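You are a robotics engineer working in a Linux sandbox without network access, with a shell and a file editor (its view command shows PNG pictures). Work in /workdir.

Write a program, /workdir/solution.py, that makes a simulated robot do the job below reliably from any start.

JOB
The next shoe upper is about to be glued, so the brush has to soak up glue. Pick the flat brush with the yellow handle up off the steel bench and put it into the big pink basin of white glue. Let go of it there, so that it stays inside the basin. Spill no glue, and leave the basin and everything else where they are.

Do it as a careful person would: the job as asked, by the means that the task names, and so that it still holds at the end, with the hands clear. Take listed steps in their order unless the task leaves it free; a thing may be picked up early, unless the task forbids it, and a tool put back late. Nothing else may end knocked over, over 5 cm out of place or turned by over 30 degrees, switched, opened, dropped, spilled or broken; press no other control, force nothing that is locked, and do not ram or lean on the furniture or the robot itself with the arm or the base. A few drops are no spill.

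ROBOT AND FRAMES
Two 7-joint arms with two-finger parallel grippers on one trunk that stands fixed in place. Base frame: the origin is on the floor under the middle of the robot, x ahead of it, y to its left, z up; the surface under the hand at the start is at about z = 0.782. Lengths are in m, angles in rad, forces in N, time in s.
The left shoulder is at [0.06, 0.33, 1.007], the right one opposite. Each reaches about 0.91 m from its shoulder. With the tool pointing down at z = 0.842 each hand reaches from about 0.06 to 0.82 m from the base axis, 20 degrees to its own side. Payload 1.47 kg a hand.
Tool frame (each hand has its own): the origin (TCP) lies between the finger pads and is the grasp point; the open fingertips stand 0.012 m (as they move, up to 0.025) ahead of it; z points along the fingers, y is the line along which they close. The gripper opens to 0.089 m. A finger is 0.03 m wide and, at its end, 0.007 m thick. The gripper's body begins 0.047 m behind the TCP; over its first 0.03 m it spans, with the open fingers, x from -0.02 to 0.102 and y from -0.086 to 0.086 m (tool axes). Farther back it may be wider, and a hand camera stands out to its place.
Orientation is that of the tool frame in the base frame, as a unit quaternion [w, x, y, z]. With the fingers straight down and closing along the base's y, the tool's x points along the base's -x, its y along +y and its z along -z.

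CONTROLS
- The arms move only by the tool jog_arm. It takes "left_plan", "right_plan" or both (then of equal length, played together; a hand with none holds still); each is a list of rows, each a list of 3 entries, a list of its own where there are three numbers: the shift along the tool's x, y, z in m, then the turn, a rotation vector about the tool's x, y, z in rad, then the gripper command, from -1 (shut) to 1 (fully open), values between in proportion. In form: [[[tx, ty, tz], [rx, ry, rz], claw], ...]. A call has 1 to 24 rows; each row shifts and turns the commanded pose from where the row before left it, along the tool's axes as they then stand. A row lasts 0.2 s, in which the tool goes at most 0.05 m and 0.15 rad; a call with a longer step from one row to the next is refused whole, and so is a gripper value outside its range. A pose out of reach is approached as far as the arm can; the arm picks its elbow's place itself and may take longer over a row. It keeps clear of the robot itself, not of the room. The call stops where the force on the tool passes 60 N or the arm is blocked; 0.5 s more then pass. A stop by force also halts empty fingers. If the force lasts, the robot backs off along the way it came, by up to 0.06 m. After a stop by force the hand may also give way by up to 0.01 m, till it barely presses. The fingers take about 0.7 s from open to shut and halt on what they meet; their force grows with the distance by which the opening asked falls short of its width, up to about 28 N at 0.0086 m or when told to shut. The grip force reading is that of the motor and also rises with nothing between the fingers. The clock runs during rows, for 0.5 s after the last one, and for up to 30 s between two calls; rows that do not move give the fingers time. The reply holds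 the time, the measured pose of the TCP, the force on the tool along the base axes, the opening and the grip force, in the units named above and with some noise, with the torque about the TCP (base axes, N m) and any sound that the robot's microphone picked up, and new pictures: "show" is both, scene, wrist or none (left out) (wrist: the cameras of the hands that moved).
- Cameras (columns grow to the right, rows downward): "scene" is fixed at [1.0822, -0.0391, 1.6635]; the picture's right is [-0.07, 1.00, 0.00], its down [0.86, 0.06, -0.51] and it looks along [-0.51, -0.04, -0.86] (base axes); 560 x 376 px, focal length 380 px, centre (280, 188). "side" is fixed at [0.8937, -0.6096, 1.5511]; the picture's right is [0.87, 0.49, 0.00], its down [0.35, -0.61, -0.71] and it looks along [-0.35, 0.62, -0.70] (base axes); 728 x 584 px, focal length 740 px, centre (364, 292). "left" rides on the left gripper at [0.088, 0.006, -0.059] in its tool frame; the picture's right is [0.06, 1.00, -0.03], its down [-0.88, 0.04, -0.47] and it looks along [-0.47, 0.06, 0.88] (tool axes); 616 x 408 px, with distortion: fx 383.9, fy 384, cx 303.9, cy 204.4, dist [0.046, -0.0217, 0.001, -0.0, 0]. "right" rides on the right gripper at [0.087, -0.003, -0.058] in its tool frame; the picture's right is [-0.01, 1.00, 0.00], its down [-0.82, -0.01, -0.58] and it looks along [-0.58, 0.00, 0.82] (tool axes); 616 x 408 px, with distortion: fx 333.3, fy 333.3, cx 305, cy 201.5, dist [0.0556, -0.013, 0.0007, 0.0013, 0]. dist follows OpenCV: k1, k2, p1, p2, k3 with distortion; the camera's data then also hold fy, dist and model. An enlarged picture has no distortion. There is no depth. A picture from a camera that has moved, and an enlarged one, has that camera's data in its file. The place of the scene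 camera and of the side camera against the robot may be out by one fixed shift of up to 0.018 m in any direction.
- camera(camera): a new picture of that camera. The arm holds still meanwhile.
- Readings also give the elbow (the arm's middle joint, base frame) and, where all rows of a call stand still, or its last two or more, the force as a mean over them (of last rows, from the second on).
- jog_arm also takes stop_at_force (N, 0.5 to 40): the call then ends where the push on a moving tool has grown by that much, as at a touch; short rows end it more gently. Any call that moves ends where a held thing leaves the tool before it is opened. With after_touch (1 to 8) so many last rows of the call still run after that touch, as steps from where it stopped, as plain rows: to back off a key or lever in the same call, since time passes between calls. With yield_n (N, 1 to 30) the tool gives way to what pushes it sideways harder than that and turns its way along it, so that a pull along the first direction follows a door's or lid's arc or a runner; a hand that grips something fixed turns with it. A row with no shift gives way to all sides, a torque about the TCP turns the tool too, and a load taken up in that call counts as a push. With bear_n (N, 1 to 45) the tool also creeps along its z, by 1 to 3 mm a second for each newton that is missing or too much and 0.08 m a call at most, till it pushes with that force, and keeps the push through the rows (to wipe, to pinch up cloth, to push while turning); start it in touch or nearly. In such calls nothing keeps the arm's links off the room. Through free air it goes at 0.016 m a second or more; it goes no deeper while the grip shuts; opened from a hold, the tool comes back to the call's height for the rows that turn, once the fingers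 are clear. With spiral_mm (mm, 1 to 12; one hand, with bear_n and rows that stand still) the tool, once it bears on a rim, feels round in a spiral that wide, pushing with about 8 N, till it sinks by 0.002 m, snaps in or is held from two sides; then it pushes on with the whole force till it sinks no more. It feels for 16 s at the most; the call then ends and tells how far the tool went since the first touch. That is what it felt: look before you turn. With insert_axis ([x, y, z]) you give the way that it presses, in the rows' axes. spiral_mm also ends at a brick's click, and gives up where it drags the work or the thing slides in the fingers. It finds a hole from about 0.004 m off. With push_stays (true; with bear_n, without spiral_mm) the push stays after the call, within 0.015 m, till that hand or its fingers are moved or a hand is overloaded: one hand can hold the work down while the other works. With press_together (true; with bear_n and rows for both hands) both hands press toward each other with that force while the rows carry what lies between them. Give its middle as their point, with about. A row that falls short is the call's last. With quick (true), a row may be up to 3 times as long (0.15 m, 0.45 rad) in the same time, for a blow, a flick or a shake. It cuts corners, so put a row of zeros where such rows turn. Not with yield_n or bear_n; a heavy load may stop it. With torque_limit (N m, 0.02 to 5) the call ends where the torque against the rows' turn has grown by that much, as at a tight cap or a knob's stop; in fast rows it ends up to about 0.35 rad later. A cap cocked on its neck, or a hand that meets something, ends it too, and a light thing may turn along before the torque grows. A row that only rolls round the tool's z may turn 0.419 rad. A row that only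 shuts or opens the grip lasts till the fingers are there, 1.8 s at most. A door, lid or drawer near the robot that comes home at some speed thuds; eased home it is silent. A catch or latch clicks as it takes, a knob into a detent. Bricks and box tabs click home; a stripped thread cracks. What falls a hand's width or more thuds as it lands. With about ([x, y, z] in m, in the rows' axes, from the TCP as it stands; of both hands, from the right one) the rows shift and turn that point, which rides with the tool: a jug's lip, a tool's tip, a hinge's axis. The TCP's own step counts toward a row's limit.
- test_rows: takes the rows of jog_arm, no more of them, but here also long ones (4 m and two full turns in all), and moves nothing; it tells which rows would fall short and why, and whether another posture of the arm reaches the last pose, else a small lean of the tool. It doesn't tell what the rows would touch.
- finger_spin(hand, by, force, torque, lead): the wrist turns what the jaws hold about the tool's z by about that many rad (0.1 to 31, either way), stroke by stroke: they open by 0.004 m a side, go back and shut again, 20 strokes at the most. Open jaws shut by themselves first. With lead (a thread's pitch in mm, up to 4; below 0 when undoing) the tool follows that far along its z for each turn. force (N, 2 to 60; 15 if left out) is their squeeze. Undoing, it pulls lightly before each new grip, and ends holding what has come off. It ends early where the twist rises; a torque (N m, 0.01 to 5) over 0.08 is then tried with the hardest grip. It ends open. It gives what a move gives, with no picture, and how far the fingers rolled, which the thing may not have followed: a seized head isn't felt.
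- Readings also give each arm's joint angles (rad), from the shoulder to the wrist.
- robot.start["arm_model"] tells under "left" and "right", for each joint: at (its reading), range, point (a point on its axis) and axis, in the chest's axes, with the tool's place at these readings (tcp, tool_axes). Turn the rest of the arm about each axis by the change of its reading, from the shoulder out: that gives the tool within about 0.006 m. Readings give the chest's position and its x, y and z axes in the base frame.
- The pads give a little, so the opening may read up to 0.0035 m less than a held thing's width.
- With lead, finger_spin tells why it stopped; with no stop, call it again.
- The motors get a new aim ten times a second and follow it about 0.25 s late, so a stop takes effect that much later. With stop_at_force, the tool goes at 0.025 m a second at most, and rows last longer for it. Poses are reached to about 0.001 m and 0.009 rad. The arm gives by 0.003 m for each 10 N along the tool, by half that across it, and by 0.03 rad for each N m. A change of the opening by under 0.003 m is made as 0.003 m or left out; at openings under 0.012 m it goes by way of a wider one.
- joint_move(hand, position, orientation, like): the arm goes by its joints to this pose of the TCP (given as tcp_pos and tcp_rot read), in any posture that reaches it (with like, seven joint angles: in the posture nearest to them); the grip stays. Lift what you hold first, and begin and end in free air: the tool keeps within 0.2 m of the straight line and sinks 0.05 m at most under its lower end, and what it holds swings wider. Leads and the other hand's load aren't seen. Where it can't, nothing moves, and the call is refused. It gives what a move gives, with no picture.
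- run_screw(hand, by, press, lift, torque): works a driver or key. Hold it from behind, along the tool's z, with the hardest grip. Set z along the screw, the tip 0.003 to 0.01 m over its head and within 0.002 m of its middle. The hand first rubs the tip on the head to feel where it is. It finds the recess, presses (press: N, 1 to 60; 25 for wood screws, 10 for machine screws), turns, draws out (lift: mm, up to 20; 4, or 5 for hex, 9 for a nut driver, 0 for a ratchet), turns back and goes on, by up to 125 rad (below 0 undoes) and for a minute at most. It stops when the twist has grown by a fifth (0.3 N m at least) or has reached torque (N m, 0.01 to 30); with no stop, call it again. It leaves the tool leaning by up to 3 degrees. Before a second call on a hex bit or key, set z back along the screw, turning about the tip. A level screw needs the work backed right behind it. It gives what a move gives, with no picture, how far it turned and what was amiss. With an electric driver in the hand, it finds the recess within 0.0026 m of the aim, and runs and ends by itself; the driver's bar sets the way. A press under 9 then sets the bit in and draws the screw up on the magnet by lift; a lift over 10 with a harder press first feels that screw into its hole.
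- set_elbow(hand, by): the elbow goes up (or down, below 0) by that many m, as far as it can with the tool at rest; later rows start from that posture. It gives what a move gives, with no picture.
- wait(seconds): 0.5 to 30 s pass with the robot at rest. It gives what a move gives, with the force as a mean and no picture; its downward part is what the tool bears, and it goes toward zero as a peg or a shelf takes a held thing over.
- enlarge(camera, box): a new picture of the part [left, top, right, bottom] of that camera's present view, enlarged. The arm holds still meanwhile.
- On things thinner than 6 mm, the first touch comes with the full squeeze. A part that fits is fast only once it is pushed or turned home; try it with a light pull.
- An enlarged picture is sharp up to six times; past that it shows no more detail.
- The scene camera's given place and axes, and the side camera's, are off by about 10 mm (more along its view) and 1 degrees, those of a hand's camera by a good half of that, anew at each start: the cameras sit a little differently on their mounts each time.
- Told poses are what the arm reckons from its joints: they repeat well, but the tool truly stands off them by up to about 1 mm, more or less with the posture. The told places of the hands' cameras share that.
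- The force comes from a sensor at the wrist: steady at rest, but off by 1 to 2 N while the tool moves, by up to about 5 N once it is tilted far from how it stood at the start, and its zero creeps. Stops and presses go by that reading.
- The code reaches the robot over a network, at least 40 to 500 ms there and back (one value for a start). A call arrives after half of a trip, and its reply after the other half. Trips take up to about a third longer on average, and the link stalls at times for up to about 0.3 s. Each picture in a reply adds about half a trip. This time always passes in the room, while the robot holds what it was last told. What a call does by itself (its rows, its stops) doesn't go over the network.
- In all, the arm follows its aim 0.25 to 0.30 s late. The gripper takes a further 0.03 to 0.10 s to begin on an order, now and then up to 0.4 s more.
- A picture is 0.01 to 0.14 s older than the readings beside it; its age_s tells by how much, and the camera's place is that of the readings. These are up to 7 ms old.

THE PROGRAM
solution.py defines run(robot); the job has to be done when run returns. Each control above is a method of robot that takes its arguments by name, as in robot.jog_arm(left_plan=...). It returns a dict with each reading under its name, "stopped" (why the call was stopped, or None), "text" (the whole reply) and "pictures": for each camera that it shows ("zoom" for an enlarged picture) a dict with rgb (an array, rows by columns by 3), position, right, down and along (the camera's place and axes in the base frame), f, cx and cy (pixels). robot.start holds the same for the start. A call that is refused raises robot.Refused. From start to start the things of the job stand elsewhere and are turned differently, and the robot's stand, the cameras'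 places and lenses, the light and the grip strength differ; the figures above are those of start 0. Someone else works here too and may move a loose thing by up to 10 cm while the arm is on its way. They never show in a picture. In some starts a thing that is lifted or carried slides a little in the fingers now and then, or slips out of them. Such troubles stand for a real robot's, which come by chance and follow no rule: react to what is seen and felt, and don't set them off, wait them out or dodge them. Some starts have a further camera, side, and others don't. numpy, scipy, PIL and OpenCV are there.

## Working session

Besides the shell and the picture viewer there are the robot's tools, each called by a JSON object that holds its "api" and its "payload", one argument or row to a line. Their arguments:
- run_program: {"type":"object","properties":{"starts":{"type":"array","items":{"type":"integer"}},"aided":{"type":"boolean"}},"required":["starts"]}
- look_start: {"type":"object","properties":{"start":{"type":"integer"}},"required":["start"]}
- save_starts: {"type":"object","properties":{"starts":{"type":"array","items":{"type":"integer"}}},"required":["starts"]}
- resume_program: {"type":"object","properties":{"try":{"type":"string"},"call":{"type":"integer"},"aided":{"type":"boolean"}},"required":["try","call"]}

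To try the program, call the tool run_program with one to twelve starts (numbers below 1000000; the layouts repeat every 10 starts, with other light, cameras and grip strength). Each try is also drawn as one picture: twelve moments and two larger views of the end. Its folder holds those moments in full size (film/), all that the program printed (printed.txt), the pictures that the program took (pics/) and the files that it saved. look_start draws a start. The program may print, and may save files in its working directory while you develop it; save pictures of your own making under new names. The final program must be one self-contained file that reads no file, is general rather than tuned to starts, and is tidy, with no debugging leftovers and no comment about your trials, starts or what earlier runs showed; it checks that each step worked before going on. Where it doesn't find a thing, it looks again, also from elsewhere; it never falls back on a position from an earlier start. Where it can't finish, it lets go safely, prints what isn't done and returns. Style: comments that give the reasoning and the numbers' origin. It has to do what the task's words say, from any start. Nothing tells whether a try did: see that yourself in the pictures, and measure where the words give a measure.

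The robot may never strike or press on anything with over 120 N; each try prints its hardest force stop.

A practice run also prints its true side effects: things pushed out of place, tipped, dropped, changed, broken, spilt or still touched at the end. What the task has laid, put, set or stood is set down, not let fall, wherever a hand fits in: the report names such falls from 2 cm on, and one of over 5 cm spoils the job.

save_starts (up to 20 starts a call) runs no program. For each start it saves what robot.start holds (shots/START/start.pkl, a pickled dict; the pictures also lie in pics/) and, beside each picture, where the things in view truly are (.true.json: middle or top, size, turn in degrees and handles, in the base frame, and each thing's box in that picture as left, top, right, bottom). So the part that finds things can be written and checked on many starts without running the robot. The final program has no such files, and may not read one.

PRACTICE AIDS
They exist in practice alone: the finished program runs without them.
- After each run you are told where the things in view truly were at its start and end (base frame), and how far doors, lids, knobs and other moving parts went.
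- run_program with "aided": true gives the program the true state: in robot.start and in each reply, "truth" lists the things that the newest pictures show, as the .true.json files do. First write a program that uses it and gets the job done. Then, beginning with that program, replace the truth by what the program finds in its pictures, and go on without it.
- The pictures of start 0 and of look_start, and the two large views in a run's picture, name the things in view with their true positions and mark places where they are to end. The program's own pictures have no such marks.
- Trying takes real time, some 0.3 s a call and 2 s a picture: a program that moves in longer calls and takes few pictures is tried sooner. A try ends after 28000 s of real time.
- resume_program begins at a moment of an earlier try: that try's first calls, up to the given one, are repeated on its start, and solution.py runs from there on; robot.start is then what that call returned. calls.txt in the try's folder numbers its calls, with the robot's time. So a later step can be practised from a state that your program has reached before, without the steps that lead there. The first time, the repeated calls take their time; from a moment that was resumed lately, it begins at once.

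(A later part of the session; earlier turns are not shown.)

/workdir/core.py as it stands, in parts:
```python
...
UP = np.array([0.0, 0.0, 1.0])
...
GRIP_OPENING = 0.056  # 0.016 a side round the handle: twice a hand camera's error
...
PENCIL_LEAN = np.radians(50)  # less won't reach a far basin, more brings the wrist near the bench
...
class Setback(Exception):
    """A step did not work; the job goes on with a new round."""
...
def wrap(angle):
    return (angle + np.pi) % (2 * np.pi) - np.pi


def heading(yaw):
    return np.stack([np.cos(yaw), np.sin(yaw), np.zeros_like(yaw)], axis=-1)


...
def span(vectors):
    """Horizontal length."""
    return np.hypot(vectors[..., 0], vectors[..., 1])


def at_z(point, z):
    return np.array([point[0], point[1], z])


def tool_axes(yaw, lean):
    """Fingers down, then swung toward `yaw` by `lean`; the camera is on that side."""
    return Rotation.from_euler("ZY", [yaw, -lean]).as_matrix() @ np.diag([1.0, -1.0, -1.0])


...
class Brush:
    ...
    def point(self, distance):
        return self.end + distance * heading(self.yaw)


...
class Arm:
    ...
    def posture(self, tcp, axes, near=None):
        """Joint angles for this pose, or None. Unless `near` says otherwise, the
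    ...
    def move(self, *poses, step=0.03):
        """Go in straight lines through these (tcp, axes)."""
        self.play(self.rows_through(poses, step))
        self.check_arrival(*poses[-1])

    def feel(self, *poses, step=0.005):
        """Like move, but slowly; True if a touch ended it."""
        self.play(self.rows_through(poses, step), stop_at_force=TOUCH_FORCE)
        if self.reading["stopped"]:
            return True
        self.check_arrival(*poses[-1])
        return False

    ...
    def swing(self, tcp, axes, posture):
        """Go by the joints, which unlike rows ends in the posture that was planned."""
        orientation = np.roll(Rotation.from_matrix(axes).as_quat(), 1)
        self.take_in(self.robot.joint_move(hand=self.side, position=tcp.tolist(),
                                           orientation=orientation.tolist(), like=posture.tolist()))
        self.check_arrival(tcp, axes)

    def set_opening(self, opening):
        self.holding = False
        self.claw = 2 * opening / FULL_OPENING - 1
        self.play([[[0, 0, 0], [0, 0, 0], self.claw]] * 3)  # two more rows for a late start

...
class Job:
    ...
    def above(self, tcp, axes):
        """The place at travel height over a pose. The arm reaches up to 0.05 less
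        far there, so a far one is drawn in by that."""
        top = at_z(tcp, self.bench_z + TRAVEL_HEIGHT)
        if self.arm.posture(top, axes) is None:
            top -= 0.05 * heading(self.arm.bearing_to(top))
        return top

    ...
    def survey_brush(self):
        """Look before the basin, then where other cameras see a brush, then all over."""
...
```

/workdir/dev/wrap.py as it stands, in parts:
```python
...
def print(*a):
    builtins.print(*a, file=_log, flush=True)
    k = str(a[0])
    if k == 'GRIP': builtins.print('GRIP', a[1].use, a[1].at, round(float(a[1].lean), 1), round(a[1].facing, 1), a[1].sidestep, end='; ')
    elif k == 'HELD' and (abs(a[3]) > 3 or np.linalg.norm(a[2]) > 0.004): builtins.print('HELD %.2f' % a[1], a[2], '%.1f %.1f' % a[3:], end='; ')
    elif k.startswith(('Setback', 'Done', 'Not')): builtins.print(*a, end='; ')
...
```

{"api": "run_program", "payload": {
  "starts": [200,201,202,203,204,205,206,207,208,209]
}}

```text
start 200: the program ran to its end; ended at 129 s after 80 calls; force stops 0; side effects: none; picture: runs/013_start200/film.png
truly, at the start (base frame, m): glue brush middle [0.506, -0.178, 0.787], turned 139.0 degrees; pink glue basin middle [0.832, -0.035, 0.839], turned -89.0 degrees
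truly, at the end (base frame, m): glue brush middle [0.844, -0.047, 0.831], turned 24.0 degrees; pink glue basin middle [0.832, -0.035, 0.839], turned -89.0 degrees; open upper on the side table middle [0.468, 0.352, 0.802]; upper on the side table middle [0.583, 0.627, 0.825]; upper on the side table middle [0.443, 0.75, 0.827]
Setback: the brush is no longer where it lay
Done: the brush lies in the basin's glue.

start 201: the program ran to its end; ended at 63 s after 43 calls; force stops 0; side effects: none; picture: runs/013_start201/film.png
truly, at the start (base frame, m): glue brush middle [0.541, -0.003, 0.78], turned 23.0 degrees; pink glue basin middle [0.887, -0.073, 0.831], turned -91.0 degrees
truly, at the end (base frame, m): glue brush middle [0.879, -0.079, 0.824], turned 35.0 degrees; pink glue basin middle [0.887, -0.073, 0.831], turned -91.0 degrees; open upper on the side table middle [0.539, 0.329, 0.795]; upper on the side table middle [0.664, 0.599, 0.818]; upper on the side table middle [0.53, 0.727, 0.819]
Done: the brush lies in the basin's glue.

start 202: the program ran to its end; ended at 102 s after 65 calls; force stops 0; side effects: none; picture: runs/013_start202/film.png
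truly, at the start (base frame, m): glue brush middle [0.652, -0.27, 0.789], turned -78.0 degrees; pink glue basin middle [0.861, -0.127, 0.84], turned -93.0 degrees
truly, at the end (base frame, m): glue brush middle [0.87, -0.126, 0.832], turned 16.0 degrees; pink glue basin middle [0.861, -0.127, 0.84], turned -93.0 degrees; upper on the side table middle [0.66, 0.551, 0.826]; upper on the side table middle [0.53, 0.684, 0.828]
Done: the brush lies in the basin's glue.

start 203: the program ran to its end; ended at 140 s after 85 calls; force stops 0; side effects: none; picture: runs/013_start203/film.png
truly, at the start (base frame, m): glue brush middle [0.557, -0.215, 0.78], turned 138.0 degrees; pink glue basin middle [0.842, -0.127, 0.832], turned -92.0 degrees; open upper on the side table middle [0.501, 0.28, 0.795]
truly, at the end (base frame, m): glue brush middle [0.838, -0.123, 0.824], turned 15.0 degrees; pink glue basin middle [0.842, -0.127, 0.832], turned -92.0 degrees; upper on the side table middle [0.631, 0.548, 0.818]; upper on the side table middle [0.499, 0.679, 0.82]; open upper on the side table middle [0.501, 0.28, 0.795]
Setback: the brush slipped out of the fingers
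Done: the brush lies in the basin's glue.

start 204: the program ran to its end; ended at 190 s after 108 calls; force stops 0; side effects: none; picture: runs/013_start204/film.png
truly, at the start (base frame, m): glue brush middle [0.605, -0.329, 0.788], turned 28.0 degrees; pink glue basin middle [0.81, -0.106, 0.84], turned -92.0 degrees; open upper on the side table middle [0.467, 0.3, 0.803]
truly, at the end (base frame, m): glue brush middle [0.8, -0.097, 0.832], turned 10.0 degrees; pink glue basin middle [0.81, -0.106, 0.84], turned -92.0 degrees; upper on the side table middle [0.596, 0.569, 0.826]; open upper on the side table middle [0.467, 0.3, 0.803]; upper on the side table middle [0.463, 0.698, 0.828]
Setback: the brush slipped out of the fingers
Setback: the brush slipped out of the fingers
Done: the brush lies in the basin's glue.

start 205: the program ran to its end; ended at 96 s after 65 calls; force stops 0; side effects: none; picture: runs/013_start205/film.png
truly, at the start (base frame, m): glue brush middle [0.531, -0.153, 0.794], turned 169.0 degrees; pink glue basin middle [0.841, -0.087, 0.846], turned -90.0 degrees; open upper on the side table middle [0.484, 0.307, 0.809]
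truly, at the end (base frame, m): glue brush middle [0.837, -0.101, 0.838], turned 26.0 degrees; pink glue basin middle [0.841, -0.087, 0.846], turned -90.0 degrees; open upper on the side table middle [0.484, 0.307, 0.809]; upper on the side table middle [0.604, 0.58, 0.832]; upper on the side table middle [0.467, 0.705, 0.834]
Done: the brush lies in the basin's glue.

start 206: the program ran to its end; ended at 150 s after 100 calls; force stops 0; side effects: none; picture: runs/013_start206/film.png
truly, at the start (base frame, m): glue brush middle [0.63, -0.196, 0.781], turned 102.0 degrees; pink glue basin middle [0.856, -0.056, 0.832], turned -90.0 degrees
truly, at the end (base frame, m): glue brush middle [0.848, -0.059, 0.825], turned 23.0 degrees; pink glue basin middle [0.856, -0.056, 0.832], turned -90.0 degrees; open upper on the side table middle [0.498, 0.337, 0.795]
Setback: the brush is no longer where it lay
Setback: the brush slipped out of the fingers
Done: the brush lies in the basin's glue.

start 207: the program ran to its end; ended at 106 s after 65 calls; force stops 0; side effects: none; picture: runs/013_start207/film.png
truly, at the start (base frame, m): glue brush middle [0.633, -0.046, 0.79], turned 106.0 degrees; pink glue basin middle [0.87, 0.005, 0.841], turned -83.0 degrees
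truly, at the end (base frame, m): glue brush middle [0.86, 0.004, 0.833], turned 23.0 degrees; pink glue basin middle [0.87, 0.005, 0.841], turned -83.0 degrees; open upper on the side table middle [0.471, 0.357, 0.804]
Done: the brush lies in the basin's glue.

start 208: the program ran to its end; ended at 99 s after 66 calls; force stops 0; side effects: none; picture: runs/013_start208/film.png
truly, at the start (base frame, m): glue brush middle [0.549, 0.021, 0.784], turned -80.0 degrees; pink glue basin middle [0.896, 0.004, 0.836], turned -84.0 degrees; open upper on the side table middle [0.498, 0.356, 0.799]
truly, at the end (base frame, m): glue brush middle [0.893, 0.003, 0.828], turned 22.0 degrees; pink glue basin middle [0.896, 0.004, 0.836], turned -84.0 degrees; open upper on the side table middle [0.498, 0.356, 0.799]; upper on the side table middle [0.587, 0.641, 0.822]; upper on the side table middle [0.437, 0.75, 0.823]
Done: the brush lies in the basin's glue.

start 209: the program ran to its end; ended at 114 s after 66 calls; force stops 0; side effects: none; picture: runs/013_start209/film.png
truly, at the start (base frame, m): glue brush middle [0.599, 0.044, 0.794], turned -64.0 degrees; pink glue basin middle [0.827, -0.012, 0.846], turned -89.0 degrees; open upper on the side table middle [0.461, 0.373, 0.809]
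truly, at the end (base frame, m): glue brush middle [0.818, -0.015, 0.838], turned 10.0 degrees; pink glue basin middle [0.827, -0.012, 0.846], turned -89.0 degrees; open upper on the side table middle [0.461, 0.373, 0.809]; upper on the side table middle [0.574, 0.649, 0.832]; upper on the side table middle [0.433, 0.771, 0.834]
Done: the brush lies in the basin's glue.
```

View /workdir/runs/013_start204/film.png

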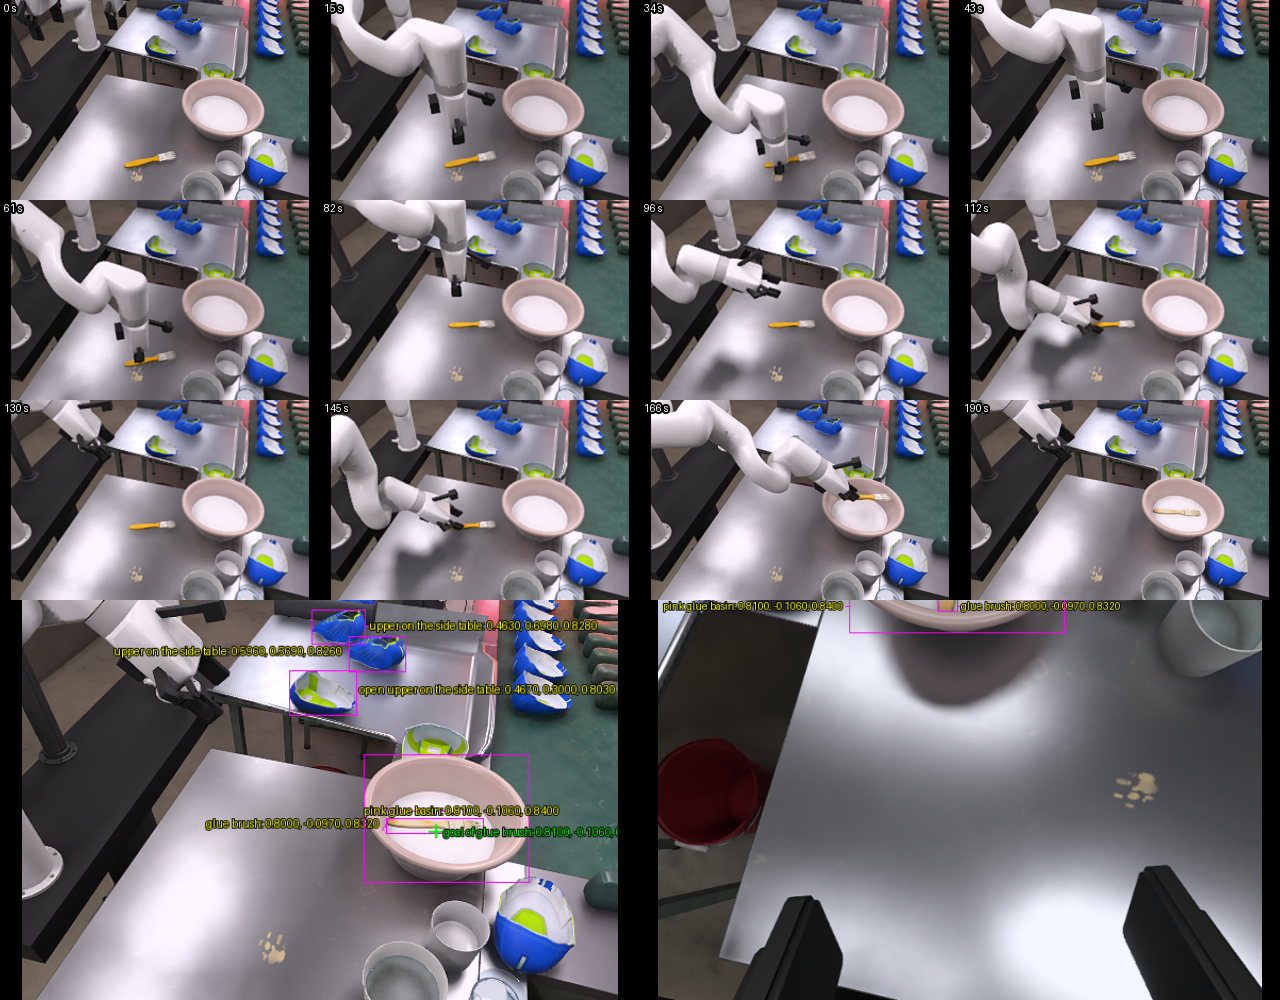

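```bash
cd /workdir && cat runs/013_start204/calls.txt | cut -c1-170 | head -120
```

```text
1 1.3 s jog_arm
2 4.3 s joint_move
3 4.7 s camera
4 5.4 s camera
5 9.6 s joint_move
6 9.9 s camera
7 12.6 s joint_move
8 12.9 s camera
9 15.5 s joint_move
10 17.4 s jog_arm
11 17.7 s camera
12 18.4 s camera
13 24.4 s jog_arm
14 26.9 s jog_arm
15 27.2 s camera
16 29.0 s jog_arm
17 33.7 s jog_arm
18 34.8 s jog_arm
19 36.7 s jog_arm
20 38.4 s jog_arm
21 40.4 s jog_arm
22 42.5 s jog_arm
23 42.9 s camera
24 43.6 s camera
25 45.8 s joint_move
26 46.1 s camera
27 49.0 s joint_move
28 49.4 s camera
29 51.7 s joint_move
30 53.6 s jog_arm
31 53.9 s camera
32 54.6 s camera
33 60.7 s jog_arm
34 63.2 s jog_arm
35 63.6 s camera
36 65.3 s jog_arm
37 70.2 s jog_arm
38 71.2 s jog_arm
39 73.1 s jog_arm
40 76.3 s jog_arm
41 78.2 s jog_arm
42 80.1 s jog_arm
43 82.4 s jog_arm
44 84.2 s jog_arm
45 84.6 s camera
46 85.3 s camera
47 87.5 s joint_move
48 87.8 s camera
49 90.5 s joint_move
50 90.9 s camera
51 93.8 s joint_move
52 95.7 s jog_arm
53 96.0 s camera
54 96.7 s camera
55 102.8 s jog_arm
56 105.1 s jog_arm
57 105.4 s camera
58 107.0 s jog_arm
59 111.6 s jog_arm
60 112.7 s jog_arm
61 113.0 s camera
62 115.4 s jog_arm
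63 115.7 s camera
64 117.8 s jog_arm
65 119.4 s jog_arm
66 120.9 s jog_arm
67 122.9 s jog_arm
68 123.3 s camera
69 123.9 s camera
70 126.9 s joint_move
71 127.3 s camera
72 130.1 s joint_move
73 130.5 s camera
74 133.4 s joint_move
75 135.3 s jog_arm
76 135.6 s camera
77 136.3 s camera
78 142.4 s jog_arm
79 144.8 s jog_arm
80 145.2 s camera
81 146.7 s jog_arm
82 151.4 s jog_arm
83 152.5 s jog_arm
84 152.8 s camera
85 155.1 s jog_arm
86 155.4 s camera
87 157.5 s jog_arm
88 159.7 s jog_arm
89 160.1 s camera
90 160.8 s camera
91 161.6 s camera
92 162.4 s test_rows
93 165.5 s jog_arm
94 165.8 s camera
95 166.5 s camera
96 167.3 s camera
97 171.5 s jog_arm
98 173.2 s jog_arm
99 175.1 s wait
100 179.3 s jog_arm
101 180.6 s jog_arm
102 182.4 s jog_arm
103 182.8 s camera
104 183.5 s camera
105 186.4 s joint_move
106 186.8 s camera
107 189.7 s joint_move
108 190.0 s camera
```

```bash
cd /workdir && cp solution.py dev/solution_v13.py && cat > dev/push.py <<'EOF'

_adv = Job.advance
def _push(self):
    Job.advance = _adv
    arm = self.arm
    brush = self.survey_brush()
    mid = brush.point(0.092)
    want = 0.15 + 0.035 * (self.robot.start['right_tcp_pos'][0] * 997 % 1)
    way = brush.yaw + np.pi / 2
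    if heading(way) @ (self.basin - mid) < 0: way += np.pi
    way = wrap(way)
    d = span(self.basin - mid) - want
    axes = tool_axes(way, PENCIL_LEAN)
    s = at_z(mid - 0.06 * heading(way), self.bench_z + 0.06)
    top = self.above(s, tool_axes(way, PENCIL_LEAN + 0.26))
    arm.swing(top, tool_axes(way, PENCIL_LEAN + 0.26), arm.posture(top, tool_axes(way, PENCIL_LEAN + 0.26)))
    arm.set_opening(GRIP_OPENING)
    arm.move((s, axes))
    arm.feel((at_z(s, 0.77), axes), step=0.003)
    p = arm.tcp + 0.003 * UP
    arm.move((p, axes))
    arm.feel((p + (0.06 - 0.02 + d) * heading(way), axes))
    arm.move((p, axes))
    builtins.print('PUSHED', [(t['centre'], t['yaw'], t['tilt'], round(float(span(np.array(t['centre']) - self.basin)), 3)) for t in self.robot.camera(camera='scene')['truth'] if t['name'] == 'glue brush'])
    raise Setback('pushed on purpose')
Job.advance = _push
EOF
cat core.py dev/wrap.py dev/push.py > solution.py
```

```text
(no output)
```

{"api": "run_program", "payload": {
  "starts": [217,219,212,227,229,222],
  "aided": true
}}

```text
start 217: the program ran to its end; ended at 215 s after 137 calls; force stops 0; side effects: none; picture: runs/014_start217/film.png
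truly, at the start (base frame, m): glue brush middle [0.633, -0.046, 0.79], turned 106.0 degrees; pink glue basin middle [0.87, 0.005, 0.841], turned -83.0 degrees; open upper on the side table middle [0.471, 0.357, 0.804]
truly, at the end (base frame, m): glue brush middle [0.862, 0.0, 0.833], turned 34.0 degrees; pink glue basin middle [0.87, 0.005, 0.841], turned -83.0 degrees; open upper on the side table middle [0.471, 0.357, 0.804]; upper on the side table middle [0.559, 0.641, 0.827]; upper on the side table middle [0.409, 0.75, 0.829]
PUSHED [([0.705, -0.026, 0.79], 103.0, 0, 0.17)]
Setback: pushed on purpose; GRIP rake 0.0 0.9 -1.6 0.06; GRIP shift 0.015 0.0 0.0 0.0; GRIP turn 0.045 0.0 0.0 0.0; Setback: the brush is no longer where it lay; GRIP turn 0.045 0.0 0.0 0.0; GRIP dip 0.038 0.9 0.0 0.0; Done: the brush lies in the basin's glue.;

start 219: the program ran to its end; ended at 289 s after 189 calls; force stops 0; side effects: none; picture: runs/014_start219/film.png
truly, at the start (base frame, m): glue brush middle [0.599, 0.044, 0.794], turned -64.0 degrees; pink glue basin middle [0.827, -0.012, 0.846], turned -89.0 degrees; open upper on the side table middle [0.461, 0.373, 0.809]
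truly, at the end (base frame, m): glue brush middle [0.674, 0.09, 0.794], turned -58.0 degrees; pink glue basin middle [0.827, -0.012, 0.846], turned -89.0 degrees; open upper on the side table middle [0.461, 0.373, 0.809]; small glue tub middle [0.881, -0.22, 0.829], turned -141.0 degrees
PUSHED [([0.674, 0.09, 0.794], -58.0, 0, 0.183)]
Setback: pushed on purpose; GRIP rake 0.045 0.9 1.6 0.06; Setback: the brush is no longer where it lay; GRIP rake 0.045 0.9 1.6 0.06; Setback: the brush is no longer where it lay; GRIP rake 0.0 0.9 1.6 0.06; Setback: the brush is no longer where it lay; GRIP rake 0.0 0.9 1.6 0.06; Setback: the brush is no longer where it lay; GRIP rake 0.045 1.0 1.6 0.06; Setback: the brush is no longer where it lay; GRIP rake 0.045 1.0 1.6 0.06; Setback: the brush is no longer where it lay; GRIP rake 0.0 1.0 1.6 0.06; Setback: the brush is no longer where it lay; GRIP rake 0.0 1.0 1.6 0.06; Setback: the brush is no longer where it lay; GRIP rake 0.045 0.9 1.6 0.06; Setback: the brush is no longer where it lay; GRIP rake 0.045 0.9 1.6 0.06; Setback: the brush is no longer where it lay; GRIP rake 0.0 0.9 1.6 0.06; Setback: the brush is no longer where it lay; Not done: the brush was not seen in the basin (the brush is no longer where it lay).;

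start 212: the program ran to its end; ended at 224 s after 136 calls; force stops 0; side effects: none; picture: runs/014_start212/film.png
truly, at the start (base frame, m): glue brush middle [0.652, -0.27, 0.789], turned -78.0 degrees; pink glue basin middle [0.861, -0.127, 0.84], turned -93.0 degrees; open upper on the side table middle [0.526, 0.285, 0.803]
truly, at the end (base frame, m): glue brush middle [0.865, -0.127, 0.832], turned 16.0 degrees; pink glue basin middle [0.861, -0.127, 0.84], turned -93.0 degrees; upper on the side table middle [0.66, 0.551, 0.826]; upper on the side table middle [0.53, 0.684, 0.828]; open upper on the side table middle [0.526, 0.285, 0.803]
PUSHED [([0.733, -0.242, 0.789], -72.0, 0, 0.171)]
Setback: pushed on purpose; GRIP rake 0.132 0.9 1.6 0.06; Setback: the hand met something on its way; GRIP shift 0.132 0.0 3.1 0.0; Setback: the brush slipped out of the fingers; GRIP turn 0.045 0.0 0.0 0.0; Setback: the brush is no longer where it lay; GRIP turn 0.045 0.0 0.0 0.0; GRIP dip 0.038 0.9 0.0 0.0; HELD 0.97 [0.0043 0.0003 0.0008] 3.6 -1.1; Done: the brush lies in the basin's glue.;

start 227: the program ran to its end; ended at 164 s after 82 calls; force stops 0; side effects: none; picture: runs/014_start227/film.png
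truly, at the start (base frame, m): glue brush middle [0.633, -0.046, 0.79], turned 106.0 degrees; pink glue basin middle [0.87, 0.005, 0.841], turned -83.0 degrees
truly, at the end (base frame, m): glue brush middle [0.862, 0.001, 0.833], turned 31.0 degrees; pink glue basin middle [0.87, 0.005, 0.841], turned -83.0 degrees; open upper on the side table middle [0.471, 0.357, 0.804]
PUSHED [([0.68, -0.129, 0.79], 52.0, 0, 0.232)]
Setback: pushed on purpose; GRIP turn 0.045 0.0 0.0 0.0; GRIP dip 0.038 0.9 0.0 0.0; Done: the brush lies in the basin's glue.;

start 229: the program ran to its end; ended at 329 s after 161 calls; force stops 0; side effects: none; picture: runs/014_start229/film.png
truly, at the start (base frame, m): glue brush middle [0.599, 0.044, 0.794], turned -64.0 degrees; pink glue basin middle [0.827, -0.012, 0.846], turned -89.0 degrees
truly, at the end (base frame, m): glue brush middle [0.818, -0.016, 0.838], turned 18.0 degrees; pink glue basin middle [0.827, -0.012, 0.846], turned -89.0 degrees; open upper on the side table middle [0.461, 0.373, 0.809]
PUSHED [([0.654, 0.075, 0.794], -57.0, 0, 0.194)]
Setback: pushed on purpose; GRIP rake 0.045 0.9 1.6 0.06; Setback: the brush is no longer where it lay; GRIP rake 0.045 0.9 1.6 0.06; Setback: the brush is no longer where it lay; GRIP rake 0.0 0.9 1.6 0.06; Setback: the brush is no longer where it lay; GRIP rake 0.0 0.9 1.6 0.06; Setback: the brush is no longer where it lay; GRIP rake 0.09 1.0 1.6 0.06; GRIP turn 0.045 0.0 0.0 0.0; GRIP dip 0.038 0.9 0.0 0.0; Done: the brush lies in the basin's glue.;

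start 222: the program ran to its end; ended at 283 s after 178 calls; force stops 0; side effects: none; picture: runs/014_start222/film.png
truly, at the start (base frame, m): glue brush middle [0.652, -0.27, 0.789], turned -78.0 degrees; pink glue basin middle [0.861, -0.127, 0.84], turned -93.0 degrees; open upper on the side table middle [0.526, 0.285, 0.803]
truly, at the end (base frame, m): glue brush middle [0.758, -0.285, 0.789], turned -78.0 degrees; pink glue basin middle [0.861, -0.127, 0.84], turned -93.0 degrees; small glue tub middle [0.904, -0.336, 0.823], turned -50.0 degrees; upper on the side table middle [0.53, 0.684, 0.828]; open upper on the side table middle [0.526, 0.285, 0.803]; upper on the side table middle [0.66, 0.551, 0.826]; pot of rinsing water middle [0.77, -0.476, 0.825], turned -129.0 degrees
PUSHED [([0.758, -0.285, 0.789], -78.0, 0, 0.187)]
Setback: pushed on purpose; GRIP rake 0.132 0.9 1.6 0.06; Setback: the hand met something on its way; GRIP rake 0.132 0.9 1.6 0.06; Setback: the hand met something on its way; GRIP rake 0.177 0.9 1.6 0.06; Setback: the hand met something on its way; GRIP rake 0.177 0.9 1.6 0.06; Setback: the hand met something on its way; GRIP rake 0.09 1.0 1.6 0.06; Setback: the brush is no longer where it lay; GRIP rake 0.09 1.0 1.6 0.06; Setback: the brush is no longer where it lay; GRIP rake 0.132 1.0 1.6 0.06; Setback: the hand met something on its way; GRIP rake 0.132 1.0 1.6 0.06; Setback: the hand met something on its way; GRIP rake 0.177 1.0 1.6 0.06; Setback: the hand met something on its way; GRIP rake 0.177 1.0 1.6 0.06; Setback: the hand met something on its way; GRIP rake 0.132 0.9 1.6 0.06; Setback: the hand met something on its way; Not done: the brush was not seen in the basin (the hand met something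 on its way).;
```

```bash
cd /workdir && for s in 219 229 222 212; do echo == $s; grep -E "^(GRIP|AGAIN|Setback|TOOK)|stop|Stop|touch" runs/014_start$s/log.txt | cut -c1-230 | head -24; done; ls runs/014_start219/pics | head -40
```

```text
== 219
  12 jog_arm 18.9 [0.5431, 0.017, 0.8142] [-0.3, -0.5, 1.4] 0.056 [0.752, 0.567, 0.01, 2.307, 0.415, -0.621, -0.148] stopped in row 12 (right hand): the force on the tool changed by as mu
Setback: pushed on purpose
GRIP Grip(use='rake', at=0.045, lean=np.float64(0.8726646259971648), facing=1.5707963267948966, sidestep=0.06) Brush(end=array([0.6245, 0.1692, 0.788 ]), yaw=np.float64(-1.0189910576289836)) [ 0.8245 -0.0149  0.782 ] 0.04863671243
AGAIN 0.6996358119745842 [-0.0067  0.0013  0.    ] 0.06744803853002468
Setback: the brush is no longer where it lay
GRIP Grip(use='rake', at=0.045, lean=np.float64(0.8726646259971648), facing=1.5707963267948966, sidestep=0.06) Brush(end=array([0.6251, 0.1695, 0.788 ]), yaw=np.float64(-1.018365340153105)) [ 0.8258 -0.0162  0.782 ] 0.048465594291
AGAIN 0.7039282856110793 [-0.0081  0.0034  0.    ] 0.07371322688410942
Setback: the brush is no longer where it lay
GRIP Grip(use='rake', at=0.0, lean=np.float64(0.8726646259971648), facing=1.5707963267948966, sidestep=0.06) Brush(end=array([0.6251, 0.1693, 0.788 ]), yaw=np.float64(-1.0189461618391715)) [ 0.8257 -0.0161  0.782 ] 0.0484599232788
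AGAIN 0.582545728337059 [-0.0145 -0.0006  0.    ] -0.49593224891047605
Setback: the brush is no longer where it lay
GRIP Grip(use='rake', at=0.0, lean=np.float64(0.8726646259971648), facing=1.5707963267948966, sidestep=0.06) Brush(end=array([0.6255, 0.17  , 0.788 ]), yaw=np.float64(-1.0189819082247613)) [ 0.824  -0.0149  0.782 ] 0.0484442529806
AGAIN 0.5181333342907242 [-0.0136  0.0233  0.    ] 0.08600029903846762
Setback: the brush is no longer where it lay
GRIP Grip(use='rake', at=0.045, lean=np.float64(1.0471975511965976), facing=1.5707963267948966, sidestep=0.06) Brush(end=array([0.6255, 0.1699, 0.788 ]), yaw=np.float64(-1.0171445559670822)) [ 0.8238 -0.0141  0.782 ] 0.04852066977
AGAIN 0.6974531848729747 [-0.0057  0.0043  0.    ] 0.05494001835885509
Setback: the brush is no longer where it lay
GRIP Grip(use='rake', at=0.045, lean=np.float64(1.0471975511965976), facing=1.5707963267948966, sidestep=0.06) Brush(end=array([0.6242, 0.1689, 0.788 ]), yaw=np.float64(-1.019115203100717)) [ 0.8239 -0.0146  0.782 ] 0.048474396695
AGAIN 0.6989515128852495 [-0.0052  0.0032  0.    ] 0.0770726111487301
Setback: the brush is no longer where it lay
GRIP Grip(use='rake', at=0.0, lean=np.float64(1.0471975511965976), facing=1.5707963267948966, sidestep=0.06) Brush(end=array([0.6257, 0.1699, 0.788 ]), yaw=np.float64(-1.0179996135720661)) [ 0.824  -0.0148  0.782 ] 0.0485324423853
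AGAIN 0.3849938207703651 [-0.0071  0.0145  0.    ] -0.13582160065291315
Setback: the brush is no longer where it lay
GRIP Grip(use='rake', at=0.0, lean=np.float64(1.0471975511965976), facing=1.5707963267948966, sidestep=0.06) Brush(end=array([0.6251, 0.1695, 0.788 ]), yaw=np.float64(-1.0167486996276112)) [ 0.8248 -0.015   0.782 ] 0.0485205263947
== 229
  12 jog_arm 24.5 [0.5465, 0.0217, 0.8138] [-0.3, -0.2, 0.8] 0.0562 [0.773, 0.578, -0.009, 2.286, 0.419, -0.611, -0.14] stopped in row 12 (right hand): the force on the tool changed by as mu
Setback: pushed on purpose
GRIP Grip(use='rake', at=0.045, lean=np.float64(0.8726646259971648), facing=1.5707963267948966, sidestep=0.06) Brush(end=array([0.6065, 0.1577, 0.788 ]), yaw=np.float64(-0.9926245858173366)) [ 0.8283 -0.0095  0.782 ] 0.04836241915
AGAIN 0.6919299980479396 [-0.0095  0.001   0.    ] 0.05906940415124495
Setback: the brush is no longer where it lay
GRIP Grip(use='rake', at=0.045, lean=np.float64(0.8726646259971648), facing=1.5707963267948966, sidestep=0.06) Brush(end=array([0.6066, 0.158 , 0.788 ]), yaw=np.float64(-0.9926918006469667)) [ 0.8284 -0.0097  0.782 ] 0.04839136442
AGAIN 0.6714371971560604 [-0.0091  0.0018  0.    ] 0.06920118920068496
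Setback: the brush is no longer where it lay
GRIP Grip(use='rake', at=0.0, lean=np.float64(0.8726646259971648), facing=1.5707963267948966, sidestep=0.06) Brush(end=array([0.6064, 0.1576, 0.788 ]), yaw=np.float64(-0.9934419495334623)) [ 0.8282 -0.0094  0.782 ] 0.0483413127595
AGAIN 0.6035728265387992 [-0.0018  0.0048  0.    ] -0.020853310651552714
Setback: the brush is no longer where it lay
GRIP Grip(use='rake', at=0.0, lean=np.float64(0.8726646259971648), facing=1.5707963267948966, sidestep=0.06) Brush(end=array([0.6063, 0.1579, 0.788 ]), yaw=np.float64(-0.9923573071280543)) [ 0.8285 -0.0099  0.782 ] 0.0484011219982
AGAIN 0.576673793224187 [-0.0006  0.0099  0.    ] 0.2624751979580231
Setback: the brush is no longer where it lay
GRIP Grip(use='rake', at=0.09, lean=np.float64(1.0471975511965976), facing=1.5707963267948966, sidestep=0.06) Brush(end=array([0.6067, 0.1581, 0.788 ]), yaw=np.float64(-0.9927666736483864)) [ 0.8286 -0.0096  0.782 ] 0.048420894967
AGAIN 0.8036338100056948 [-0.011  -0.0018  0.    ] 0.0019825588168371766
  93 jog_arm 191.5 [0.6642, 0.0926, 0.8145] [0.0, 0.5, 0.3] 0.0562 [0.663, 0.915, -0.047, 1.766, 0.056, -0.585, 0.014] stopped in row 16 (right hand): the force on the tool changed by as mu
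TOOK Brush(end=array([0.5956, 0.1563, 0.7973]), yaw=np.float64(-0.9907841148315493)) 0.7913191802690801 [ 0.8259 -0.0104  0.7913]
GRIP Grip(use='turn', at=0.045, lean=0.0, facing=0.0, sidestep=0.0) Brush(end=array([0.5199, 0.1191, 0.7973]), yaw=np.float64(-1.0242174571753742)) [ 0.8259 -0.0104  0.7913] 0.048492027088632005
AGAIN 0.9554930450554967 [ 0.0014 -0.0028  0.    ] 0.0004059348049354483
  112 jog_arm 234.9 [0.545, 0.0776, 0.8101] [0.6, 0.4, 0.8] 0.0562 [0.712, 0.723, -0.017, 1.464, 0.014, 0.955, 1.714] stopped in row 21 (right hand): the force on the tool changed by as mu
TOOK Brush(end=array([0.5213, 0.1163, 0.7945]), yaw=np.float64(-1.0238115223704387)) 0.7885229702289867 [ 0.8267 -0.0102  0.7885]
GRIP Grip(use='dip', at=0.038, lean=np.float64(0.8726646259971648), facing=0.0, sidestep=0.0) Brush(end=array([ 0.51  , -0.1411,  0.7945]), yaw=np.float64(0.41452585073912607)) [ 0.8264 -0.0104  0.7885] 0.04850830653664921
AGAIN 0.9701773796797165 [ 0.0018 -0.001   0.    ] -0.0006538519392238484
== 222
  12 jog_arm 20.2 [0.5967, -0.288, 0.8079] [0.2, 0.0, 0.3] 0.0562 [0.133, 0.517, -0.218, 2.499, -0.424, -0.782, 0.206] stopped in row 14 (right hand): the force on the tool changed by as mu
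Setback: pushed on purpose
GRIP Grip(use='rake', at=0.132, lean=np.float64(0.8726646259971648), facing=1.5707963267948966, sidestep=0.06) Brush(end=array([ 0.7413, -0.1987,  0.788 ]), yaw=np.float64(-1.3376761229243717)) [ 0.8621 -0.13    0.782 ] 0.04830141
  30 jog_arm 53.3 [0.7776, -0.376, 0.8803] [-0.1, 2.4, 0.1] 0.0558 [-0.665, 0.761, 0.623, 1.836, -0.271, -0.133, -0.318] stopped in row 24 (right hand): the force on the tool changed by as mu
Setback: the hand met something on its way
GRIP Grip(use='rake', at=0.132, lean=np.float64(0.8726646259971648), facing=1.5707963267948966, sidestep=0.06) Brush(end=array([ 0.741 , -0.1987,  0.788 ]), yaw=np.float64(-1.3372346313591659)) [ 0.8622 -0.1296  0.782 ] 0.04832277
  43 jog_arm 73.5 [0.7777, -0.3758, 0.8801] [0.4, 1.5, 0.0] 0.0558 [-0.644, 0.752, 0.6, 1.84, -0.257, -0.143, -0.318] stopped in row 24 (right hand): the force on the tool changed by as mu
Setback: the hand met something on its way
GRIP Grip(use='rake', at=0.177, lean=np.float64(0.8726646259971648), facing=1.5707963267948966, sidestep=0.06) Brush(end=array([ 0.7409, -0.1985,  0.788 ]), yaw=np.float64(-1.3379305078230206)) [ 0.8624 -0.1299  0.782 ] 0.04834077
  57 jog_arm 95.0 [0.7931, -0.4244, 0.8716] [-1.7, -0.8, 0.8] 0.0562 [-0.738, 0.853, 0.674, 1.73, -0.209, -0.073, -0.468] stopped in row 3 (right hand): the force on the tool changed by as muc
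Setback: the hand met something on its way
GRIP Grip(use='rake', at=0.177, lean=np.float64(0.8726646259971648), facing=1.5707963267948966, sidestep=0.06) Brush(end=array([ 0.7413, -0.1987,  0.788 ]), yaw=np.float64(-1.3392830681489674)) [ 0.8622 -0.1302  0.782 ] 0.04839987
  71 jog_arm 116.5 [0.7925, -0.4234, 0.8727] [-0.9, -0.4, 0.0] 0.0562 [-0.731, 0.846, 0.665, 1.733, -0.211, -0.075, -0.456] stopped in row 3 (right hand): the force on the tool changed by as muc
Setback: the hand met something on its way
GRIP Grip(use='rake', at=0.09, lean=np.float64(1.0471975511965976), facing=1.5707963267948966, sidestep=0.06) Brush(end=array([ 0.7413, -0.1987,  0.788 ]), yaw=np.float64(-1.3386732378376316)) [ 0.8623 -0.1298  0.782 ] 0.048353700
AGAIN 0.7868060172015818 [-0.0063  0.0102  0.    ] -0.01395414311516685
Setback: the brush is no longer where it lay
GRIP Grip(use='rake', at=0.09, lean=np.float64(1.0471975511965976), facing=1.5707963267948966, sidestep=0.06) Brush(end=array([ 0.7405, -0.1986,  0.788 ]), yaw=np.float64(-1.3357563348673158)) [ 0.8623 -0.1297  0.782 ] 0.048145271
AGAIN 0.788602118147273 [-0.0061  0.0108  0.    ] -0.022441804783951635
Setback: the brush is no longer where it lay
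GRIP Grip(use='rake', at=0.132, lean=np.float64(1.0471975511965976), facing=1.5707963267948966, sidestep=0.06) Brush(end=array([ 0.7411, -0.1989,  0.788 ]), yaw=np.float64(-1.338686555025218)) [ 0.8626 -0.13    0.782 ] 0.048267365
  115 jog_arm 186.4 [0.7716, -0.3779, 0.8763] [-0.9, 1.5, 1.0] 0.0558 [-0.646, 0.815, 0.522, 1.874, -0.538, -0.417, -0.087] stopped in row 3 (right hand): the force on the tool changed by as muc
Setback: the hand met something on its way
GRIP Grip(use='rake', at=0.132, lean=np.float64(1.0471975511965976), facing=1.5707963267948966, sidestep=0.06) Brush(end=array([ 0.7408, -0.1986,  0.788 ]), yaw=np.float64(-1.3370677690914536)) [ 0.8624 -0.1298  0.782 ] 0.04823517
== 212
  12 jog_arm 19.7 [0.5894, -0.2844, 0.8082] [2.2, 0.2, 0.2] 0.056 [0.052, 0.492, -0.094, 2.541, -0.312, -0.778, 0.099] stopped in row 13 (right hand): the force on the tool changed by as mu
Setback: pushed on purpose
GRIP Grip(use='rake', at=0.132, lean=np.float64(0.8726646259971648), facing=1.5707963267948966, sidestep=0.06) Brush(end=array([ 0.7004, -0.1563,  0.788 ]), yaw=np.float64(-1.2474137482753214)) [ 0.8584 -0.1262  0.782 ] 0.04864259
AGAIN 0.9778892246801586 [ 0.0036 -0.0031  0.    ] 0.0029710127667805786
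  34 jog_arm 60.4 [0.771, -0.2767, 0.8084] [2.0, 0.0, 1.0] 0.056 [-0.379, 0.866, 0.449, 1.833, -0.25, -0.297, -0.278] stopped in row 18 (right hand): the force on the tool changed by as mu
TOOK Brush(end=array([ 0.7039, -0.1594,  0.7899]), yaw=np.float64(-1.2444427355085408)) 0.7838854368350239 [ 0.8581 -0.1265  0.7839]
  36 jog_arm 64.3 [0.7234, -0.2882, 0.8115] [2.1, 0.4, 0.7] 0.056 [-0.457, 0.763, 0.469, 2.044, -0.278, -0.393, -0.265] stopped in row 12 (right hand): the force on the tool changed by as mu
Setback: the hand met something on its way
GRIP Grip(use='shift', at=0.132, lean=0.0, facing=3.141592653589793, sidestep=0.0) Brush(end=array([ 0.6663, -0.1632,  0.7899]), yaw=np.float64(-1.3393289990898365)) [ 0.8581 -0.1266  0.7839] 0.0485829064982725
AGAIN 0.9828616153532874 [ 0.0037 -0.0101  0.    ] 0.016461031846753293
  53 jog_arm 94.6 [0.7019, -0.302, 0.8044] [0.0, -0.3, 0.6] 0.056 [0.023, 0.764, 0.026, 1.41, -0.019, 0.967, -1.763] stopped in row 20 (right hand): the force on the tool changed by as mu
TOOK Brush(end=array([ 0.669 , -0.1736,  0.7888]), yaw=np.float64(-1.322867967243083)) 0.7827860483977442 [ 0.8584 -0.1264  0.7828]
  56 jog_arm 99.6 [0.5937, -0.3052, 0.8213] [0.0, -0.1, 0.3] 0.0 [0.005, 0.401, 0.045, 1.957, -0.026, 0.787, -1.754] stopped in row 9 (right hand): the held thing left the tool; the comma
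Setback: the brush slipped out of the fingers
GRIP Grip(use='turn', at=0.045, lean=0.0, facing=0.0, sidestep=0.0) Brush(end=array([ 0.5885, -0.184 ,  0.7888]), yaw=np.float64(-1.3440044409261556)) [ 0.8584 -0.1263  0.7828] 0.048794582368788315
AGAIN 0.9682951055765298 [-0.0276  0.051   0.    ] 0.0003100851919115577
Setback: the brush is no longer where it lay
GRIP Grip(use='turn', at=0.045, lean=0.0, facing=0.0, sidestep=0.0) Brush(end=array([ 0.5558, -0.1355,  0.7888]), yaw=np.float64(-1.3447521782995633)) [ 0.8583 -0.1263  0.7828] 0.04870536907321509
AGAIN 0.9728087384212459 [0.0049 0.0045 0.    ] -0.0018054296206240217
  88 jog_arm 153.2 [0.5712, -0.1745, 0.8046] [-0.1, 0.0, 0.4] 0.056 [0.279, 0.429, 0.017, 1.97, -0.01, 0.744, 1.646] stopped in row 20 (right hand): the force on the tool changed by as mu
TOOK Brush(end=array([ 0.5608, -0.131 ,  0.789 ]), yaw=np.float64(-1.3465576079201873)) 0.7829860483977442 [ 0.8583 -0.1263  0.783 ]
GRIP Grip(use='dip', at=0.038, lean=np.float64(0.8726646259971648), facing=0.0, sidestep=0.0) Brush(end=array([ 0.5253, -0.2094,  0.789 ]), yaw=np.float64(0.23150464030462814)) [ 0.8584 -0.126   0.783 ] 0.04852312895456838
AGAIN 0.9712976398384576 [0.0038 0.0014 0.    ] -0.0026752362945439145
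  110 jog_arm 191.3 [0.5583, -0.2011, 0.8084] [2.0, 0.4, 0.0] 0.056 [0.309, 0.463, -0.037, 2.615, 0.038, -0.806, 0.014] stopped in row 18 (right hand): the force on the tool changed by as mu
000_left.json
000_left.png
000_right.json
000_right.png
000_scene.json
000_scene.png
000_side.json
000_side.png
003_scene.json
003_scene.png
004_side.json
004_side.png
006_right.json
006_right.png
009_right.json
009_right.png
020_scene.json
020_scene.png
023_scene.json
023_scene.png
024_side.json
024_side.png
026_right.json
026_right.png
029_right.json
029_right.png
032_scene.json
032_scene.png
033_side.json
033_side.png
037_right.json
037_right.png
041_scene.json
041_scene.png
042_side.json
042_side.png
044_right.json
044_right.png
046_right.json
046_right.png
```

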